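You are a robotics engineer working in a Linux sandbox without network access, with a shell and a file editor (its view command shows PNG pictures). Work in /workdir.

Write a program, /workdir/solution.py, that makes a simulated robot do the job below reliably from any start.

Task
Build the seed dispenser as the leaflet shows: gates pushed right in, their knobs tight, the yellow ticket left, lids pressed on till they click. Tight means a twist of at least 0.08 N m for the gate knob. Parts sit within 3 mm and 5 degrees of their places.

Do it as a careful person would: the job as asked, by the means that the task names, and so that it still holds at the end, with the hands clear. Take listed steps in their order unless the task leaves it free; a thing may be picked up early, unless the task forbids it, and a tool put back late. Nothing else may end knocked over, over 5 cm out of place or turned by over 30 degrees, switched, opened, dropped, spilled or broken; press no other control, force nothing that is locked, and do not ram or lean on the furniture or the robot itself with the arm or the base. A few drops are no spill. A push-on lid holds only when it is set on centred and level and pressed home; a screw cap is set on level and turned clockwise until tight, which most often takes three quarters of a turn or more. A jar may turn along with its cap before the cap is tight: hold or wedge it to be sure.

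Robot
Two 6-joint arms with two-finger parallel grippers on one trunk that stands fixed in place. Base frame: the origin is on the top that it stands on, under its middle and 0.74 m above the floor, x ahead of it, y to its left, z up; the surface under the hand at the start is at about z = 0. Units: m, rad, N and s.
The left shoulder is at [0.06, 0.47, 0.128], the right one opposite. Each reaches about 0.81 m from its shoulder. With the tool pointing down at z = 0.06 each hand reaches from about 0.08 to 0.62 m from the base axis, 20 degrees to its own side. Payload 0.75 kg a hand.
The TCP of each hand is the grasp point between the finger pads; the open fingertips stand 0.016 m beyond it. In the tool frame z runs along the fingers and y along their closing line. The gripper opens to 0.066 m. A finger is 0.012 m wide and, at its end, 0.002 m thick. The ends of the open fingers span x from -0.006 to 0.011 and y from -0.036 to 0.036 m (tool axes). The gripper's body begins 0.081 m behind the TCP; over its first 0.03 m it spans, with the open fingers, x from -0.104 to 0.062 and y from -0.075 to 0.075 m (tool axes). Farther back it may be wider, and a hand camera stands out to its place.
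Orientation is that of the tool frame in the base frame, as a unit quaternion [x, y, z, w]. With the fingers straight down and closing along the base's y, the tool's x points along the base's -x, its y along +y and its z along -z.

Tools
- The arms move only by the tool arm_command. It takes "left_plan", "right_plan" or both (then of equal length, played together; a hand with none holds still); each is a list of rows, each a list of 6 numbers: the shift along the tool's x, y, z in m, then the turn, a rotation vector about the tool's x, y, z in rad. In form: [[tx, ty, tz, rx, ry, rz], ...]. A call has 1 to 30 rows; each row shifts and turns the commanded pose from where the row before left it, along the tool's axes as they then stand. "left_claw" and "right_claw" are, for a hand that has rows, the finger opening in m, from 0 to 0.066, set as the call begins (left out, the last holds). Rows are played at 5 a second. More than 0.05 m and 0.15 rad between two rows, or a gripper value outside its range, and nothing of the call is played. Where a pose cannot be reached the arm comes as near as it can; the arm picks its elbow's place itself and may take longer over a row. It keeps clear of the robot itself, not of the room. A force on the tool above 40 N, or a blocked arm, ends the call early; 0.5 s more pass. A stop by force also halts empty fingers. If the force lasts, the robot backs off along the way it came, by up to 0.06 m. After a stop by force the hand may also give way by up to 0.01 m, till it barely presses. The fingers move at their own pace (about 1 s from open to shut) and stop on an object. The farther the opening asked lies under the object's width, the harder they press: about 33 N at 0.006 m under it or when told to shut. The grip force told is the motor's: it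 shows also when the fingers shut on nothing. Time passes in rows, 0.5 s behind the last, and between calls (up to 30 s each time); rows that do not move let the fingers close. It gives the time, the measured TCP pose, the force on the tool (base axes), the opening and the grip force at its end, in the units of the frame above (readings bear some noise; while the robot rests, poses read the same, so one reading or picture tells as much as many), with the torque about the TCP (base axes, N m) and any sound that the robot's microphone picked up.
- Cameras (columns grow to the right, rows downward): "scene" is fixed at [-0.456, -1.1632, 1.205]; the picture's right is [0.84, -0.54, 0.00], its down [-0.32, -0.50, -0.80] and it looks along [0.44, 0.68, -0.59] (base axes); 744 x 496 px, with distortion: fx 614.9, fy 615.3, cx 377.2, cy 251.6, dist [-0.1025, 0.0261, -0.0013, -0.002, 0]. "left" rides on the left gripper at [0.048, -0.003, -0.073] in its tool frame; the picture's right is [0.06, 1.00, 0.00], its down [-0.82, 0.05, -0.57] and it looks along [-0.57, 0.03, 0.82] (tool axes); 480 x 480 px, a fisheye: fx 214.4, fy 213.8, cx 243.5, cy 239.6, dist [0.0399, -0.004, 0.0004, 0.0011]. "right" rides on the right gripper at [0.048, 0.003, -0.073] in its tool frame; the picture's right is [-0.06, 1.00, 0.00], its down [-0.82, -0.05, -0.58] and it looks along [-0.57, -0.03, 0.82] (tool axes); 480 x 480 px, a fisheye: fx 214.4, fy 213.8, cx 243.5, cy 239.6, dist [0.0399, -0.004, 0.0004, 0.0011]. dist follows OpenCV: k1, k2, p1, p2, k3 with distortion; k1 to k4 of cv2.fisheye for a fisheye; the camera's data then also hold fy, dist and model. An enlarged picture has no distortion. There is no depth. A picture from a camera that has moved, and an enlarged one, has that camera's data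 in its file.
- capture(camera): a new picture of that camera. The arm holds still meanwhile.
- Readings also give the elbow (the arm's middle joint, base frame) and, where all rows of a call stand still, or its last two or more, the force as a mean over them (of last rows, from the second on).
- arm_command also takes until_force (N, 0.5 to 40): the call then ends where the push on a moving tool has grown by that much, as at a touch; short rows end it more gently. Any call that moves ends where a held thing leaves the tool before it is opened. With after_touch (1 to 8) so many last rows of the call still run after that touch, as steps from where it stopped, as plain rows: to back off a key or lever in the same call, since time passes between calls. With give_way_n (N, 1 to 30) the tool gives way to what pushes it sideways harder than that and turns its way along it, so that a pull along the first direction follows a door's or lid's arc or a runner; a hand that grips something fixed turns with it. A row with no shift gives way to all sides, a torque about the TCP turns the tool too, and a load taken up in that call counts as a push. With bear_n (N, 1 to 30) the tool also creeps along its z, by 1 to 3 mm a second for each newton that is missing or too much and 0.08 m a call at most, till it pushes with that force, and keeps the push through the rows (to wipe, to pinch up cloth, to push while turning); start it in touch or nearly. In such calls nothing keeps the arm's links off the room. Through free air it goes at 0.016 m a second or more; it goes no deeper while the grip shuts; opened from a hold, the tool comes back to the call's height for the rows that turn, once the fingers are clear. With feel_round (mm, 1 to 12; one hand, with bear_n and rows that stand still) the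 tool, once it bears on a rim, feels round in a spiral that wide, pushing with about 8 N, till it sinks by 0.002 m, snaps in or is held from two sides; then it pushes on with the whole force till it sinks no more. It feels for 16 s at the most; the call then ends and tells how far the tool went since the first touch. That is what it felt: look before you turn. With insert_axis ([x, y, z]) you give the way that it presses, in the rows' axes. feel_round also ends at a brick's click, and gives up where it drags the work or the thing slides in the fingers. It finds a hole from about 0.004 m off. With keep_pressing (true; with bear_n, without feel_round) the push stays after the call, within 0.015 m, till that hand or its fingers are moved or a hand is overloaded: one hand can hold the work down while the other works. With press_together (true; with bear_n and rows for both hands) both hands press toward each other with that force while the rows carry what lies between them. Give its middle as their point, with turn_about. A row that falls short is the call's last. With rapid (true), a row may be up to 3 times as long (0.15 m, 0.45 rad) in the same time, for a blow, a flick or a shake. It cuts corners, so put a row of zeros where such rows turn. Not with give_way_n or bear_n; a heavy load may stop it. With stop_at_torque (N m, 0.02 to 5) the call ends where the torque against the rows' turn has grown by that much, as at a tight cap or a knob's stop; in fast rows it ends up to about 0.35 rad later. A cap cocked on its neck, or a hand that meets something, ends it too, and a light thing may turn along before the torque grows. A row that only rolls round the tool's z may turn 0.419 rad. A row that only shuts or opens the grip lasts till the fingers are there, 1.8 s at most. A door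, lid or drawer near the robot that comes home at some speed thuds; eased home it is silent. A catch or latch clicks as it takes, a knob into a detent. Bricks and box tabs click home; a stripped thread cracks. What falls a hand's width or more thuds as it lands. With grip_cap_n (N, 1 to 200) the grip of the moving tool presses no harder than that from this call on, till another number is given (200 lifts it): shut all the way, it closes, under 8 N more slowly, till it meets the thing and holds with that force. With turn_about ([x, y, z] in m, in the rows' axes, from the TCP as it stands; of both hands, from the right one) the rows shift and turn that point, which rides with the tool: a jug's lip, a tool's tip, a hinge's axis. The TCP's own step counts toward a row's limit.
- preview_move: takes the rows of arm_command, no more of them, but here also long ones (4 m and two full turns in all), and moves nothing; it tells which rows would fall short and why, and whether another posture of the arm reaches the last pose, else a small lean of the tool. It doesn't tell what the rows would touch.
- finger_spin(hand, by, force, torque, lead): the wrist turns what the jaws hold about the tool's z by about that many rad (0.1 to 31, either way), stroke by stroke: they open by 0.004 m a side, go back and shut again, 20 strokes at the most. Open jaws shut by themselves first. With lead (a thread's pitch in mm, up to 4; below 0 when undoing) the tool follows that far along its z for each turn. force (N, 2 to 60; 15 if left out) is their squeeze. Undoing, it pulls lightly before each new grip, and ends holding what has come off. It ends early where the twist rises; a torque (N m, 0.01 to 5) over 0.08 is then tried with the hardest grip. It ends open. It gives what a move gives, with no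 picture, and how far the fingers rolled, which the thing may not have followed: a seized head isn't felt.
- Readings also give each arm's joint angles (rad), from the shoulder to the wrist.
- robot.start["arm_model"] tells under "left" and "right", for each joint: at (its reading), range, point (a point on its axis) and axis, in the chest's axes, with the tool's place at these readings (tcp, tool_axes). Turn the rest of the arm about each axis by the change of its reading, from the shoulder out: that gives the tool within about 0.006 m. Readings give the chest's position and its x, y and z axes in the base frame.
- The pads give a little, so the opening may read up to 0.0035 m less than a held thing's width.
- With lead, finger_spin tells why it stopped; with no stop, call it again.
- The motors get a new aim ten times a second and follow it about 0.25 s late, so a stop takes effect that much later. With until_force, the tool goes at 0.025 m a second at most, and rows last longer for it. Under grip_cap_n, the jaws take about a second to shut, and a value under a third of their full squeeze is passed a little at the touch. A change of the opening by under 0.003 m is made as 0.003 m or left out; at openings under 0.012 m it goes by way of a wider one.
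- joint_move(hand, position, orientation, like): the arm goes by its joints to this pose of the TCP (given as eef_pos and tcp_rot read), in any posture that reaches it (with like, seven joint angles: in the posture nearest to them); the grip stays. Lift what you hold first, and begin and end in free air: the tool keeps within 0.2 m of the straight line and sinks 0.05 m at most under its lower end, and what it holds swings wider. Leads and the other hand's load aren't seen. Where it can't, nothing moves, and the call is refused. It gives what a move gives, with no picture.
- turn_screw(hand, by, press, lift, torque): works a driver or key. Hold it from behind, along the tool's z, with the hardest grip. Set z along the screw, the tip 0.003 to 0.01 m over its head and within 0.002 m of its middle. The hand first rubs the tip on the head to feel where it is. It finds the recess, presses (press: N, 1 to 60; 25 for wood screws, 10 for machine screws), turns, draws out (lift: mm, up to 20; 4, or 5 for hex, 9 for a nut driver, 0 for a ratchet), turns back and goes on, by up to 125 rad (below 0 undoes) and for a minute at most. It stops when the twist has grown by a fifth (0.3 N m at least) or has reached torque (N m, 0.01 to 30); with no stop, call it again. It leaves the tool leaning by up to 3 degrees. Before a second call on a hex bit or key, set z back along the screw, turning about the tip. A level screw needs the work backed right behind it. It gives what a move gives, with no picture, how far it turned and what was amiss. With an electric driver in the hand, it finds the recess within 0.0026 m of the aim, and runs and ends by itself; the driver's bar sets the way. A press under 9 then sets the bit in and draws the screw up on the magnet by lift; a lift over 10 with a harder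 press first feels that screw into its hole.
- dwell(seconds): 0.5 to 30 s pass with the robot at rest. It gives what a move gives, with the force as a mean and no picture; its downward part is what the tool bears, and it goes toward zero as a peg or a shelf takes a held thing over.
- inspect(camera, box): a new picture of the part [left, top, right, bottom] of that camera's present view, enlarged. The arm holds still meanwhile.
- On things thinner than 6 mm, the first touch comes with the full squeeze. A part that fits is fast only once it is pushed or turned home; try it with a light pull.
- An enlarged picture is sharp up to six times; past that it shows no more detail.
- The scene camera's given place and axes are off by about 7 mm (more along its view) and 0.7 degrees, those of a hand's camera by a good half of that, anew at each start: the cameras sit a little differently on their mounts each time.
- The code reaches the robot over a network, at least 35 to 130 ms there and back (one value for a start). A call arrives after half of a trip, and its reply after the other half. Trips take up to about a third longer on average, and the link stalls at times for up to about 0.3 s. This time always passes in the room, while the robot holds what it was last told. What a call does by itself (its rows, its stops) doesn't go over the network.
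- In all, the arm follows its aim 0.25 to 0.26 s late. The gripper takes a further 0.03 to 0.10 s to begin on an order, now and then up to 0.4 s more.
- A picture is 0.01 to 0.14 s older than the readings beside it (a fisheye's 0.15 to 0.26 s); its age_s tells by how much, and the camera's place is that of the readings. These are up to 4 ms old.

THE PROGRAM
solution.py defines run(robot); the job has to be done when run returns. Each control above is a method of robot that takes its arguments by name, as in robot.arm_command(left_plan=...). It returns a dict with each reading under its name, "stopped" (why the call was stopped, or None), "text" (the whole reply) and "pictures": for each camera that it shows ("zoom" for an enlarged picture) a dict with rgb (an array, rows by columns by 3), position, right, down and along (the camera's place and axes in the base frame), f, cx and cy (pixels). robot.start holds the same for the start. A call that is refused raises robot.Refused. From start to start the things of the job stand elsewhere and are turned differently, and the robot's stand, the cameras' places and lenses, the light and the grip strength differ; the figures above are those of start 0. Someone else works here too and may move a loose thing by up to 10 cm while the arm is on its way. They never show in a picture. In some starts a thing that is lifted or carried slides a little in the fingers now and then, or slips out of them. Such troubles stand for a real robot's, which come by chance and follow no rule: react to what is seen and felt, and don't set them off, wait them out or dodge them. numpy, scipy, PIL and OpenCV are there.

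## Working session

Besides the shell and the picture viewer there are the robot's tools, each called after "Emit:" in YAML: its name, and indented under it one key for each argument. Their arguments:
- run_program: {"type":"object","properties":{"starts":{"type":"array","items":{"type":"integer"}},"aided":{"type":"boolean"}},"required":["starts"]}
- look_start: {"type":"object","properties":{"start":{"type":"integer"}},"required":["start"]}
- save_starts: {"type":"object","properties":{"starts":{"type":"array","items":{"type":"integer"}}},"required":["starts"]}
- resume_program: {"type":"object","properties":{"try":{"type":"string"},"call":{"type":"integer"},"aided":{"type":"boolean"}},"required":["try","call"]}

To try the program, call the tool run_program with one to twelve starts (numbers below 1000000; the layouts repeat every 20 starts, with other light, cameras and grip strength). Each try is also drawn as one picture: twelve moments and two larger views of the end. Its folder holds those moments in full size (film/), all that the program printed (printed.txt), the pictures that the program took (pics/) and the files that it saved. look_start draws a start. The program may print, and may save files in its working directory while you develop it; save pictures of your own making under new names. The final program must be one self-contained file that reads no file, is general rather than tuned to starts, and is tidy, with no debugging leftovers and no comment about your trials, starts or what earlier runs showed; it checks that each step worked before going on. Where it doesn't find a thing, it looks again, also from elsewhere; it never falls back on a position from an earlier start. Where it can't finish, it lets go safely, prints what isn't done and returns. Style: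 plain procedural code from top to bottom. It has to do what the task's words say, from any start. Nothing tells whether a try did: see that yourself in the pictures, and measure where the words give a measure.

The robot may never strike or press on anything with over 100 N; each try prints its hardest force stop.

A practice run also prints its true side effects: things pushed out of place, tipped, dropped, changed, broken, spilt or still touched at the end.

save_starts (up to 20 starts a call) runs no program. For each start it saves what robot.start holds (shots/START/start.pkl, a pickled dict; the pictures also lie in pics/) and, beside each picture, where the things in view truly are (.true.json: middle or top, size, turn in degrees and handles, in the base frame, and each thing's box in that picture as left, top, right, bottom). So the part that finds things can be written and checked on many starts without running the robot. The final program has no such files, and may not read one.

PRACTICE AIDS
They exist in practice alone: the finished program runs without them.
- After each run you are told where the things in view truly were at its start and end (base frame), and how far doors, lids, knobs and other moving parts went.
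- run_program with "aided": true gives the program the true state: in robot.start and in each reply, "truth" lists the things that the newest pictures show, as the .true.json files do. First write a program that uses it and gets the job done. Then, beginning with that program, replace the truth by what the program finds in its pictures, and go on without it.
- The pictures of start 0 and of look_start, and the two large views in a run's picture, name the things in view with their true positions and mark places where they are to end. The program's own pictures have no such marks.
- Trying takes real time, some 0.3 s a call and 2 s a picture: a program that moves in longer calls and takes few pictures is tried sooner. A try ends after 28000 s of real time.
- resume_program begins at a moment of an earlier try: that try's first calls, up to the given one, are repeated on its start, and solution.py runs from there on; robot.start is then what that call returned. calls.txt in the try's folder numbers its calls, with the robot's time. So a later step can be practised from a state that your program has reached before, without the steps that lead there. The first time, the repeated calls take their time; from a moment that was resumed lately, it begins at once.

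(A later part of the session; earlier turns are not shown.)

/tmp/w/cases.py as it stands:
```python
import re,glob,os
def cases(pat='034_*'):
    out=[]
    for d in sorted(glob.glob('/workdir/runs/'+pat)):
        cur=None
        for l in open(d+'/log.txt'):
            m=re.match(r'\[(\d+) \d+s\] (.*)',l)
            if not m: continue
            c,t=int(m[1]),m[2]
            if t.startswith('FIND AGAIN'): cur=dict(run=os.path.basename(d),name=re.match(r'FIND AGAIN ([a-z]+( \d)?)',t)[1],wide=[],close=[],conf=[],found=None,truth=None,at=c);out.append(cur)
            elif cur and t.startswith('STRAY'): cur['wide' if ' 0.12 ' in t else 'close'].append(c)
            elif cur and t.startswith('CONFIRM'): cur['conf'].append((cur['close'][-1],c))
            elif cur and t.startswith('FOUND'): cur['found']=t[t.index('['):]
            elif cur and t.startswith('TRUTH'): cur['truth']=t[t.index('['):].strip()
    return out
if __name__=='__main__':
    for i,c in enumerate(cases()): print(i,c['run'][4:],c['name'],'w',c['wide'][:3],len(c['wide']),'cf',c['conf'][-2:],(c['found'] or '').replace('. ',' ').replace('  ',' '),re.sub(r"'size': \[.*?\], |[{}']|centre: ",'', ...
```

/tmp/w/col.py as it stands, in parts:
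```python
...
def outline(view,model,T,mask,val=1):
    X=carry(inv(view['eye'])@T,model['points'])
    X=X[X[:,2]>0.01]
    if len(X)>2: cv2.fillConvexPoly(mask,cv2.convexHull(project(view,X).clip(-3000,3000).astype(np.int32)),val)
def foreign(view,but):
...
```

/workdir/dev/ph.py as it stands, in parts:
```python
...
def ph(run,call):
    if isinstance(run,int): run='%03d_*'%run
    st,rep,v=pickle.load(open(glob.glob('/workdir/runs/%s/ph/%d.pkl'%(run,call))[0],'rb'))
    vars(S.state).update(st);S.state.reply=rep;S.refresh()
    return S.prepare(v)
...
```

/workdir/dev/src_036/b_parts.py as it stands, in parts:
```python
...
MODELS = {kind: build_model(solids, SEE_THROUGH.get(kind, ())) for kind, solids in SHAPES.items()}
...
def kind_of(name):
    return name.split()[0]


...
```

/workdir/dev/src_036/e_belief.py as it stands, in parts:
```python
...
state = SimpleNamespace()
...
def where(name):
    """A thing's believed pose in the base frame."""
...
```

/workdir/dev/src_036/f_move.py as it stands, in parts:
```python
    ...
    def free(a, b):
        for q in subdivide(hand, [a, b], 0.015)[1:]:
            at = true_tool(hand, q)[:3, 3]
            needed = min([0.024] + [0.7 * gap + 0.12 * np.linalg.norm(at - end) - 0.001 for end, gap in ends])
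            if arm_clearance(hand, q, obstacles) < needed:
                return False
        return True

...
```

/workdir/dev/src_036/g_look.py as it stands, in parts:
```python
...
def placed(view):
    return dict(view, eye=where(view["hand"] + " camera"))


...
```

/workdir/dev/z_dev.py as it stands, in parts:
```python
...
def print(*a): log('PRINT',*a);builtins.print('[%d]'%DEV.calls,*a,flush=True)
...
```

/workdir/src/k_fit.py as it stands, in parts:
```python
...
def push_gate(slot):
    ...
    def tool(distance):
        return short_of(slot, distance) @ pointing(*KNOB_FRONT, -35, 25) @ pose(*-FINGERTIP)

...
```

```bash
cd /workdir; sed -i 's/pointing(\*KNOB_FRONT, -35, 25)/pointing(*KNOB_FRONT, -25, 30)/' src/k_fit.py; dev/build.sh; python /tmp/w/cases.py | cut -c1-190; cat > /tmp/w/c2.py <<'E'
import sys;sys.path.insert(0,'/workdir/dev');sys.path.insert(0,'/tmp/w')
from col import *
import glob,collections
res=collections.defaultdict(list)
for d in sorted(glob.glob('/workdir/runs/035_*')):
    run=d.split('/')[-1]
    for c in sorted(int(f.split('/')[-1][:-4]) for f in glob.glob(d+'/ph/*.pkl'))[8:60:2]:
        v=placed(ph(run,c))
        try: col,c0,free=foreign(v,[])
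        except Exception: continue
        if free.mean()<.3: continue
        res['table'].append((c0[0],c0[1],np.percentile(col[free][:,0],5)/c0[0],np.percentile(col[free][:,0],95)/c0[0]))
        for n in state.things:
            m=np.zeros((480,480),np.uint8);outline(v,MODELS[kind_of(n)],where(n),m);m=cv2.erode(m,np.ones((9,9)))>0
            if m.sum()>600: res[kind_of(n)].append((np.median(col[m][:,0])/c0[0],np.median(col[m][:,0])-c0[0],np.median(col[m][:,1])-c0[1],np.log(np.median(v['rgb'][m][:,1])/np.median(v['rgb'][free][:,1]))))
for k,r in res.items(): print(k,len(r),np.percentile(r,[5,50,95],axis=0).T.round(2).tolist())
E
python /tmp/w/c2.py 2>/dev/null
```

```text
0 start1 bracket w [196] 1 cf [(198, 200)] [243 315 -0  0 -0 -25.] [243. 315. 24.] [centre: [0.241, 0.314, 0.024], yaw: -114.0, tilt: 0]
1 start1 spout 2 w [267] 1 cf [(269, 271)] [ 284 -219  28  90  -0 -37.] [ 260. -242.  28.] [centre: [0.26, -0.241, 0.028], yaw: -127.0, tilt: 
2 start1 spout 1 w [305] 1 cf [(307, 309)] [ 381 -103  17  74  -0 -51.] [ 354. -118.  26.] [centre: [0.353, -0.117, 0.026], yaw: -141.0, tilt:
3 start1 hopper 1 w [454] 1 cf [(456, 458)] [ 517 -174  -0  0  -0  -2.] [ 512. -174.  57.] [centre: [0.511, -0.173, 0.058], yaw: -92.0, tilt: 
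4 start1 hopper 1 w [489] 1 cf [(491, 493), (495, 497)] [ 600 -182  48 -46 -74 137.] [ 601. -240.  54.] [centre: [0.489, -0.25, 0.037], yaw: -86.0, tilt: 2
5 start1 hopper 2 w [507] 1 cf [(509, 511)] [493 -19  0  0 -0 30.] [489. -21. 58.] [centre: [0.487, -0.02, 0.058], yaw: -59.0, tilt: 0]
6 start1 hopper 2 w [542] 1 cf [(544, 546)] [ 561 -199  29 -90  0  26.] [ 531. -150.  29.] [centre: [0.53, -0.149, 0.029], yaw: -62.0, tilt: 9
7 start10 spout 2 w [222] 1 cf [(224, 226)] [359 17 17 -1 74 -92.] [358. -13. 30.] [centre: [0.361, -0.009, 0.031], yaw: 180.0, tilt: 74]
8 start10 spout 1 w [239] 1 cf [(241, 243)] [ 313 -115  0  -0  0  12.] [ 308. -116.  32.] [centre: [0.313, -0.112, 0.032], yaw: -77.0, tilt: 
9 start10 spout 1 w [268] 1 cf [(270, 272)] [324 -85 17 -0 -73 177.] [356. -87. 22.] [centre: [0.358, -0.081, 0.031], yaw: -92.0, tilt: 74]
10 start11 spout 1 w [549] 1 cf [(551, 553)] [296 -18 14  0 -60 28.] [270. -32. 26.] [centre: [0.277, -0.032, 0.026], yaw: -63.0, tilt: 60]
11 start11 spout 2 w [566] 1 cf [(568, 570)] [ 308 -101  17  74  -0  9.] [ 308. -133.  26.] [centre: [0.315, -0.132, 0.026], yaw: -81.0, tilt: 
12 start11 spout 2 w [673] 1 cf [(675, 677)] [299 -54 14 -0 -60 15.] [270. -61. 26.] [centre: [0.276, -0.061, 0.026], yaw: -75.0, tilt: 60]
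13 start11 hopper 2 w [754, 756, 758] 32 cf [(935, 937), (939, 941)]  
14 start11 hopper 2 w [956, 962, 966] 10 cf [(972, 974), (980, 982)]  
15 start11 hopper 2 w [998, 1004, 1008] 19 cf [(1067, 1069), (1081, 1083)]  
16 start11 hopper 2 w [] 0 cf []  
17 start11 hopper 2 w [] 0 cf []  
18 start11 hopper 2 w [] 0 cf []  
19 start2 bracket w [166] 1 cf [(168, 170)] [201 256 -0  0  0 15.] [201. 256. 24.] [centre: [0.2, 0.256, 0.024], yaw: -74.0, tilt: 0]
20 start2 spout 1 w [244] 1 cf [(246, 248)] [370 -76 18  0 74 69.] [380. -49. 31.] [centre: [0.382, -0.048, 0.031], yaw: -21.0, tilt: 74]
21 start2 spout 2 w [278] 1 cf [(280, 282)] [ 283 -132  17 -74  -0 -12.] [ 285. -101.  26.] [centre: [0.286, -0.099, 0.026], yaw: -101.0, tilt:
22 start2 hopper 1 w [451, 461] 2 cf [(457, 459), (463, 465)] [ 602 -161  50 -74 -79 169.] [ 608. -219.  49.] [centre: [0.513, -0.27, 0.037], yaw: -77.0, tilt: 0
23 start2 hopper 2 w [478] 1 cf [(480, 482)] [448 -56  0  0 -0 -1.] [443. -56. 58.] [centre: [0.444, -0.054, 0.058], yaw: -91.0, tilt: 0]
24 start2 hopper 2 w [506, 512] 2 cf [(520, 522), (524, 526)] [ 485 -228  30  0 -79 -19.] [ 431. -210.  36.] [centre: [0.432, -0.207, 0.036], yaw: -108.0, tilt:
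25 start2 hopper 2 w [537] 1 cf [(539, 541)] [ 484 -227  30  1 -79 -20.] [ 430. -209.  37.] [centre: [0.432, -0.207, 0.036], yaw: -108.0, tilt:
26 start2 hopper 2 w [552] 1 cf [(554, 556)] [ 485 -227  30  2 -79 -20.] [ 430. -209.  37.] [centre: [0.432, -0.207, 0.036], yaw: -108.0, tilt:
27 start2 hopper 2 w [569] 1 cf [(571, 573)] [ 484 -227  30  1 -79 -20.] [ 429. -209.  37.] [centre: [0.432, -0.207, 0.036], yaw: -108.0, tilt:
28 start3 spout 2 w [248] 1 cf [(250, 252)] [435 -68 17 -1 73 61.] [449. -42. 31.] [centre: [0.451, -0.038, 0.031], yaw: -29.0, tilt: 74]
29 start3 spout 1 w [276] 1 cf [(278, 280)] [ 301 -216  16  73  -0  42.] [ 318. -242.  26.] [centre: [0.319, -0.239, 0.026], yaw: -48.0, tilt: 
30 start3 hopper 1 w [443] 1 cf [(445, 447)] [ 521 -152  0  0  -0 -14.] [ 517. -151.  58.] [centre: [0.515, -0.148, 0.058], yaw: -104.0, tilt:
31 start3 hopper 2 w [543, 558] 2 cf [(560, 562), (564, 566)] [ 634 -276  48 -92  7  -3.] [ 632. -219.  46.] [centre: [0.526, -0.249, 0.037], yaw: -92.0, tilt: 
32 start3 hopper 2 w [580] 1 cf [(586, 588), (590, 592)] [ 618 -156  49 -95 -82 -175.] [ 619. -214.  43.] [centre: [0.526, -0.249, 0.037], yaw: -92.0, tilt: 
33 start3 hopper 2 w [664] 1 cf [(670, 672), (674, 676)] [ 617 -157  48 -94 -82 -175.] [ 619. -214.  43.] [centre: [0.526, -0.249, 0.037], yaw: -92.0, tilt: 
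34 start4 spout 1 w [224] 1 cf [(226, 228)] [ 355 -205  15  1 -60  39.] [ 332. -224.  27.] [centre: [0.337, -0.222, 0.026], yaw: -50.0, tilt: 
35 start4 spout 2 w [260] 1 cf [(262, 264)] [395 -76 18 -73  2 -3.] [391. -45. 28.] [centre: [0.396, -0.042, 0.027], yaw: -87.0, tilt: 73]
36 start4 hopper 2 w [363, 369, 371] 37 cf [(490, 492), (527, 529)]  
37 start4 hopper 2 w [544, 550, 552] 25 cf [(612, 614), (623, 626)]  
38 start4 hopper 2 w [] 0 cf []  
39 start4 hopper 2 w [] 0 cf []  
40 start4 hopper 2 w [] 0 cf []  
41 start4 hopper 2 w [] 0 cf []  
42 start5 spout 2 w [223] 1 cf [(226, 228)] [ 254  30  69 -170  8  93.] [249. 21. 38.] [centre: [0.25, 0.019, 0.039], yaw: -179.0, tilt: 167]
43 start5 spout 1 w [259] 1 cf [(261, 263)] [ 346 -179  19 -32 -62 129.] [ 349. -210.  27.] [centre: [0.341, -0.211, 0.031], yaw: -52.0, tilt: 
44 start5 hopper 1 w [439] 1 cf [(441, 443), (445, 447)] [ 488 -163  30  -0 -79  -1.] [ 431. -162.  36.] [centre: [0.431, -0.166, 0.036], yaw: -91.0, tilt: 
45 start5 hopper 2 w [475] 1 cf [(477, 479)] [513 -54 29 -90  0 83.] [455. -52. 29.] [centre: [0.457, -0.056, 0.029], yaw: -107.0, tilt: 90
46 start5 hopper 1 w [491] 1 cf [(493, 495)] [ 573 -305  42  34 -72 -123.] [ 573. -248.  52.] [centre: [0.511, -0.251, 0.037], yaw: -95.0, tilt: 
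47 start5 hopper 1 w [503, 513] 2 cf [(519, 521), (523, 525)] [ 569 -319  36 -94  70  -7.] [ 570. -261.  39.] [centre: [0.511, -0.251, 0.037], yaw: -95.0, tilt: 
48 start5 hopper 2 w [528] 1 cf [(530, 532)] [513 -55 30 -90 -0 83.] [455. -52. 30.] [centre: [0.457, -0.056, 0.029], yaw: -107.0, tilt: 90
49 start5 hopper 1 w [566, 576, 586] 3 cf [(588, 590), (592, 594)] [ 482 -183  30  1 -79  -7.] [ 425. -176.  37.] [centre: [0.426, -0.18, 0.036], yaw: -97.0, tilt: 7
50 start5 hopper 2 w [668] 1 cf [(670, 672)] [514 -55 29 -90 -0 83.] [456. -53. 29.] [centre: [0.457, -0.056, 0.029], yaw: -107.0, tilt: 90
51 start5 hopper 2 w [680] 1 cf [(682, 684)] [514 -55 29 -90 -0 83.] [456. -53. 29.] [centre: [0.457, -0.056, 0.029], yaw: -107.0, tilt: 90
52 start5 hopper 2 w [692] 1 cf [(694, 696)] [514 -55 29 -90 -0 83.] [456. -53. 29.] [centre: [0.457, -0.056, 0.029], yaw: -107.0, tilt: 90
53 start5 hopper 2 w [704] 1 cf [(706, 708)] [514 -55 29 -90 -0 83.] [456. -53. 29.] [centre: [0.457, -0.056, 0.029], yaw: -107.0, tilt: 90
54 start5 hopper 2 w [716] 1 cf [(718, 720)] [514 -55 29 -90 -0 83.] [456. -53. 29.] [centre: [0.457, -0.056, 0.029], yaw: -107.0, tilt: 90
55 start5 hopper 2 w [728] 1 cf [(730, 732)] [514 -55 29 -90 -0 83.] [456. -53. 29.] [centre: [0.457, -0.056, 0.029], yaw: -107.0, tilt: 90
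56 start6 bracket w [163] 1 cf [(165, 167)] [201 266  0  0 -0 12.] [201. 266. 24.] [centre: [0.195, 0.269, 0.024], yaw: -78.0, tilt: 0]
57 start6 spout 1 w [241] 1 cf [(243, 245)] [ 322 -310  63 178  -0 -11.] [ 317. -310.  31.] [centre: [0.319, -0.309, 0.032], yaw: 80.0, tilt: 1
58 start6 spout 2 w [272] 1 cf [(274, 276)] [ 363 -135  17  74  0 -42.] [ 339. -155.  26.] [centre: [0.338, -0.153, 0.026], yaw: -132.0, tilt:
59 start6 hopper 1 w [446, 456, 470] 3 cf [(466, 468), (472, 474)] [ 268 -200 114 180  0 -149.] [ 272. -197.  57.] []
60 start6 hopper 2 w [502, 516, 530] 9 cf [(566, 568), (570, 572)] [ 579 -330  32  66 -70 -155.] [ 577. -272.  35.] [centre: [0.518, -0.27, 0.037], yaw: -86.0, tilt: 2
61 start6 hopper 1 w [589] 1 cf [(591, 593)] [ 269 -205 114 -180  1 -127.] [ 272. -201.  56.] [centre: [0.272, -0.201, 0.058], yaw: -37.0, tilt: 
62 start6 hopper 1 w [603] 1 cf [(605, 607)] [ 269 -205 114 -180  0 -128.] [ 272. -201.  57.] [centre: [0.272, -0.201, 0.058], yaw: -37.0, tilt: 
63 start6 hopper 1 w [617] 1 cf [(619, 621)] [ 269 -205 115 -180  0 -128.] [ 272. -201.  57.] [centre: [0.272, -0.201, 0.058], yaw: -37.0, tilt: 
64 start7 spout 2 w [231] 1 cf [(233, 235)] [459 -59 18 -74 -1 18.] [444. -32. 27.] [centre: [0.439, -0.033, 0.026], yaw: -73.0, tilt: 74]
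65 start7 spout 1 w [264, 266, 268] 3 cf [(270, 272)] [ 221 -329  65 180  1 -52.] [ 218. -325.  33.] [centre: [0.21, -0.326, 0.032], yaw: 37.0, tilt: 18
66 start7 hopper 1 w [442, 456, 470] 40 cf [(603, 605), (607, 609)]  
67 start7 hopper 1 w [643, 657, 669] 23 cf [(773, 775), (777, 779)] [ 626 -171  48 -98 -86 -173.] [ 626. -228.  43.] [centre: [0.554, -0.273, 0.037], yaw: -82.0, tilt: 
68 start7 hopper 2 w [789] 1 cf [(791, 793)] [515 -45  0 -0 -0 17.] [510. -46. 58.] [centre: [0.504, -0.049, 0.058], yaw: -74.0, tilt: 0]
69 start7 hopper 2 w [824, 832, 846] 3 cf [(839, 841), (848, 850)] [512 -59 31  1 -79  9.] [455. -69. 37.] [centre: [0.449, -0.071, 0.036], yaw: -81.0, tilt: 79]
70 start7 hopper 1 w [936, 946, 958] 3 cf [(954, 956), (960, 962)] [ 627 -300  30 -92  83  -2.] [ 627. -243.  34.] [centre: [0.554, -0.273, 0.037], yaw: -82.0, tilt: 
71 start7 hopper 1 w [975, 985, 1001] 18 cf [(1027, 1029), (1060, 1062)] [632 151 29 -23 -76 112.] [631. 94. 37.] [centre: [0.408, 0.069, 0.2], yaw: -93.0, tilt: 0]
72 start7 hopper 1 w [1070, 1072, 1082] 44 cf [(1233, 1235), (1258, 1260)]  
73 start7 hopper 1 w [1296] 1 cf []  
74 start7 hopper 1 w [] 0 cf []  
75 start7 hopper 1 w [1312] 1 cf [(1314, 1316), (1318, 1320)]  
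76 start8 spout 2 w [247, 253] 2 cf [(249, 251), (255, 257)] [ 275 -118  24  18  85 119.] [269. -87. 32.] [centre: [0.264, -0.088, 0.031], yaw: 10.0, tilt: 44]
77 start8 spout 1 w [268] 1 cf [(270, 272)] [ 375 -139  0  -0  -0  24.] [ 370. -141.  32.] [centre: [0.372, -0.139, 0.032], yaw: -66.0, tilt: 
78 start8 spout 1 w [305] 1 cf [(307, 309)] [342 -58 27 -89 -0 33.] [320. -35. 28.] [centre: [0.321, -0.034, 0.028], yaw: -55.0, tilt: 90]
79 start8 spout 2 w [392] 1 cf [(394, 396)] [255 -50 21  2 -67 98.] [261. -81. 29.] [centre: [0.264, -0.088, 0.031], yaw: 10.0, tilt: 44]
80 start8 spout 2 w [410] 1 cf [(412, 414), (416, 418)] [256 -51 22  2 -68 98.] [261. -82. 30.] [centre: [0.264, -0.088, 0.031], yaw: 10.0, tilt: 44]
81 start8 spout 2 w [430, 436] 2 cf [(432, 434), (438, 440)] [ 270 -119  17  -6  75  94.] [265. -89. 30.] [centre: [0.264, -0.088, 0.031], yaw: 10.0, tilt: 44]
82 start8 spout 2 w [453, 459] 2 cf [(455, 457), (461, 463)] [ 276 -115  20  9 -68 -90.] [271. -84. 27.] [centre: [0.264, -0.088, 0.031], yaw: 10.0, tilt: 44]
83 start8 spout 2 w [478, 484] 2 cf [(480, 482), (486, 488)] [ 275 -117  27  -2 -69 -78.] [270. -86. 34.] [centre: [0.264, -0.088, 0.031], yaw: 10.0, tilt: 44]
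84 start8 spout 2 w [503, 513] 2 cf [(509, 511), (515, 517)] [258 -59  4 -1 -46 100.] [262. -85. 23.] [centre: [0.264, -0.088, 0.031], yaw: 10.0, tilt: 44]
85 start9 spout 2 w [228] 1 cf [(231, 233)] [345 55 29 -80 -12 31.] [323. 79. 33.] [centre: [0.321, 0.076, 0.033], yaw: -110.0, tilt: 80]
86 start9 spout 1 w [245] 1 cf [(247, 249)] [351 -20  0 -0  0 -11.] [346. -19. 32.] [centre: [0.344, -0.022, 0.032], yaw: -101.0, tilt: 0]
87 start9 spout 1 w [283, 285, 287] 6 cf [(291, 293), (301, 303)] [ 576 -151  38  -3 -52 -172.] [ 604. -149.  54.] [centre: [0.321, -0.199, 0.038], yaw: 93.0, tilt: 1
88 start9 spout 2 w [343] 1 cf [(346, 348)] [355 13  0 -0  0 -92.] [355. 18. 32.] [centre: [0.353, 0.015, 0.032], yaw: 177.0, tilt: 0]
89 start9 spout 1 w [408] 1 cf [(410, 412)] [ 584 -191  32  97  89 103.] [ 616. -188.  37.] [centre: [0.321, -0.199, 0.038], yaw: 93.0, tilt: 1
90 start9 spout 1 w [421] 1 cf [(423, 425)] [ 589 -192  26  58  88  64.] [ 620. -189.  32.] [centre: [0.321, -0.199, 0.038], yaw: 93.0, tilt: 1
91 start9 spout 1 w [434] 1 cf [(436, 438), (440, 442)] [ 603 -196  73 164  -0  95.] [ 612. -200.  42.] [centre: [0.321, -0.199, 0.038], yaw: 93.0, tilt: 1
92 start9 spout 1 w [455] 1 cf [(457, 459)] [ 589 -188  52 -93  1 -83.] [ 620. -180.  51.] [centre: [0.321, -0.199, 0.038], yaw: 93.0, tilt: 1
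93 start9 spout 1 w [475] 1 cf [(477, 479)] [ 603 -195  63 -157  -0 -86.] [ 614. -189.  34.] [centre: [0.321, -0.199, 0.038], yaw: 93.0, tilt: 1
94 start9 spout 1 w [488, 498] 2 cf [(494, 496), (500, 502)] [ 597 -156  40  4 -62 178.] [ 628. -155.  50.] [centre: [0.321, -0.199, 0.038], yaw: 93.0, tilt: 1
table 197 [[0.26, 0.37, 0.55], [0.0, 0.02, 0.07], [-0.82, 0.24, 0.88], [1.15, 1.3, 2.0]]
foot 105 [[-1.73, -0.78, -0.16], [-0.99, -0.62, -0.45], [0.07, 0.11, 0.33], [-1.4, -0.34, -0.01]]
pan 91 [[-0.38, -0.07, 0.12], [-0.61, -0.46, -0.27], [-0.06, -0.03, -0.01], [-0.05, 0.34, 0.6]]
bracket 36 [[-0.71, -0.22, 1.05], [-0.69, -0.44, 0.02], [-0.03, 0.01, 0.09], [-2.43, 0.11, 0.23]]
grid 69 [[-0.32, 0.44, 0.82], [-0.5, -0.23, -0.07], [-0.07, -0.04, -0.03], [-2.39, -1.21, -0.65]]
gate 36 [[-0.11, 0.01, 0.14], [-0.51, -0.42, -0.25], [-0.05, -0.01, 0.0], [0.29, 0.49, 0.77]]
spout 80 [[-0.77, -0.27, 0.92], [-0.58, -0.43, -0.03], [-0.05, -0.03, -0.01], [-1.29, -0.61, 0.05]]
hopper 68 [[-0.33, -0.02, 0.91], [-0.48, -0.34, -0.04], [-0.06, -0.03, -0.02], [-1.24, -0.33, 0.04]]
rack 20 [[0.66, 1.2, 1.6], [-0.11, 0.08, 0.22], [-0.06, 0.05, 0.07], [-0.65, -0.14, 0.05]]
ticket 26 [[-2.42, 2.73, 5.62], [-1.17, 0.75, 1.49], [-0.0, 0.28, 0.67], [-1.38, -0.66, -0.14]]
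pane 30 [[0.02, 0.32, 0.79], [-0.35, -0.23, -0.09], [-0.06, -0.04, -0.03], [-0.42, -0.02, 0.16]]
lid 18 [[-0.66, -0.49, 0.23], [-0.57, -0.52, -0.23], [-0.06, -0.04, -0.02], [-0.47, -0.05, 0.01]]
block 54 [[0.78, 1.43, 2.56], [-0.09, 0.21, 0.63], [-0.08, 0.01, 0.04], [-2.52, -0.77, 0.12]]
panel 90 [[0.59, 1.48, 2.5], [-0.17, 0.18, 0.57], [-0.12, -0.07, 0.01], [-2.79, -1.22, -0.45]]
```

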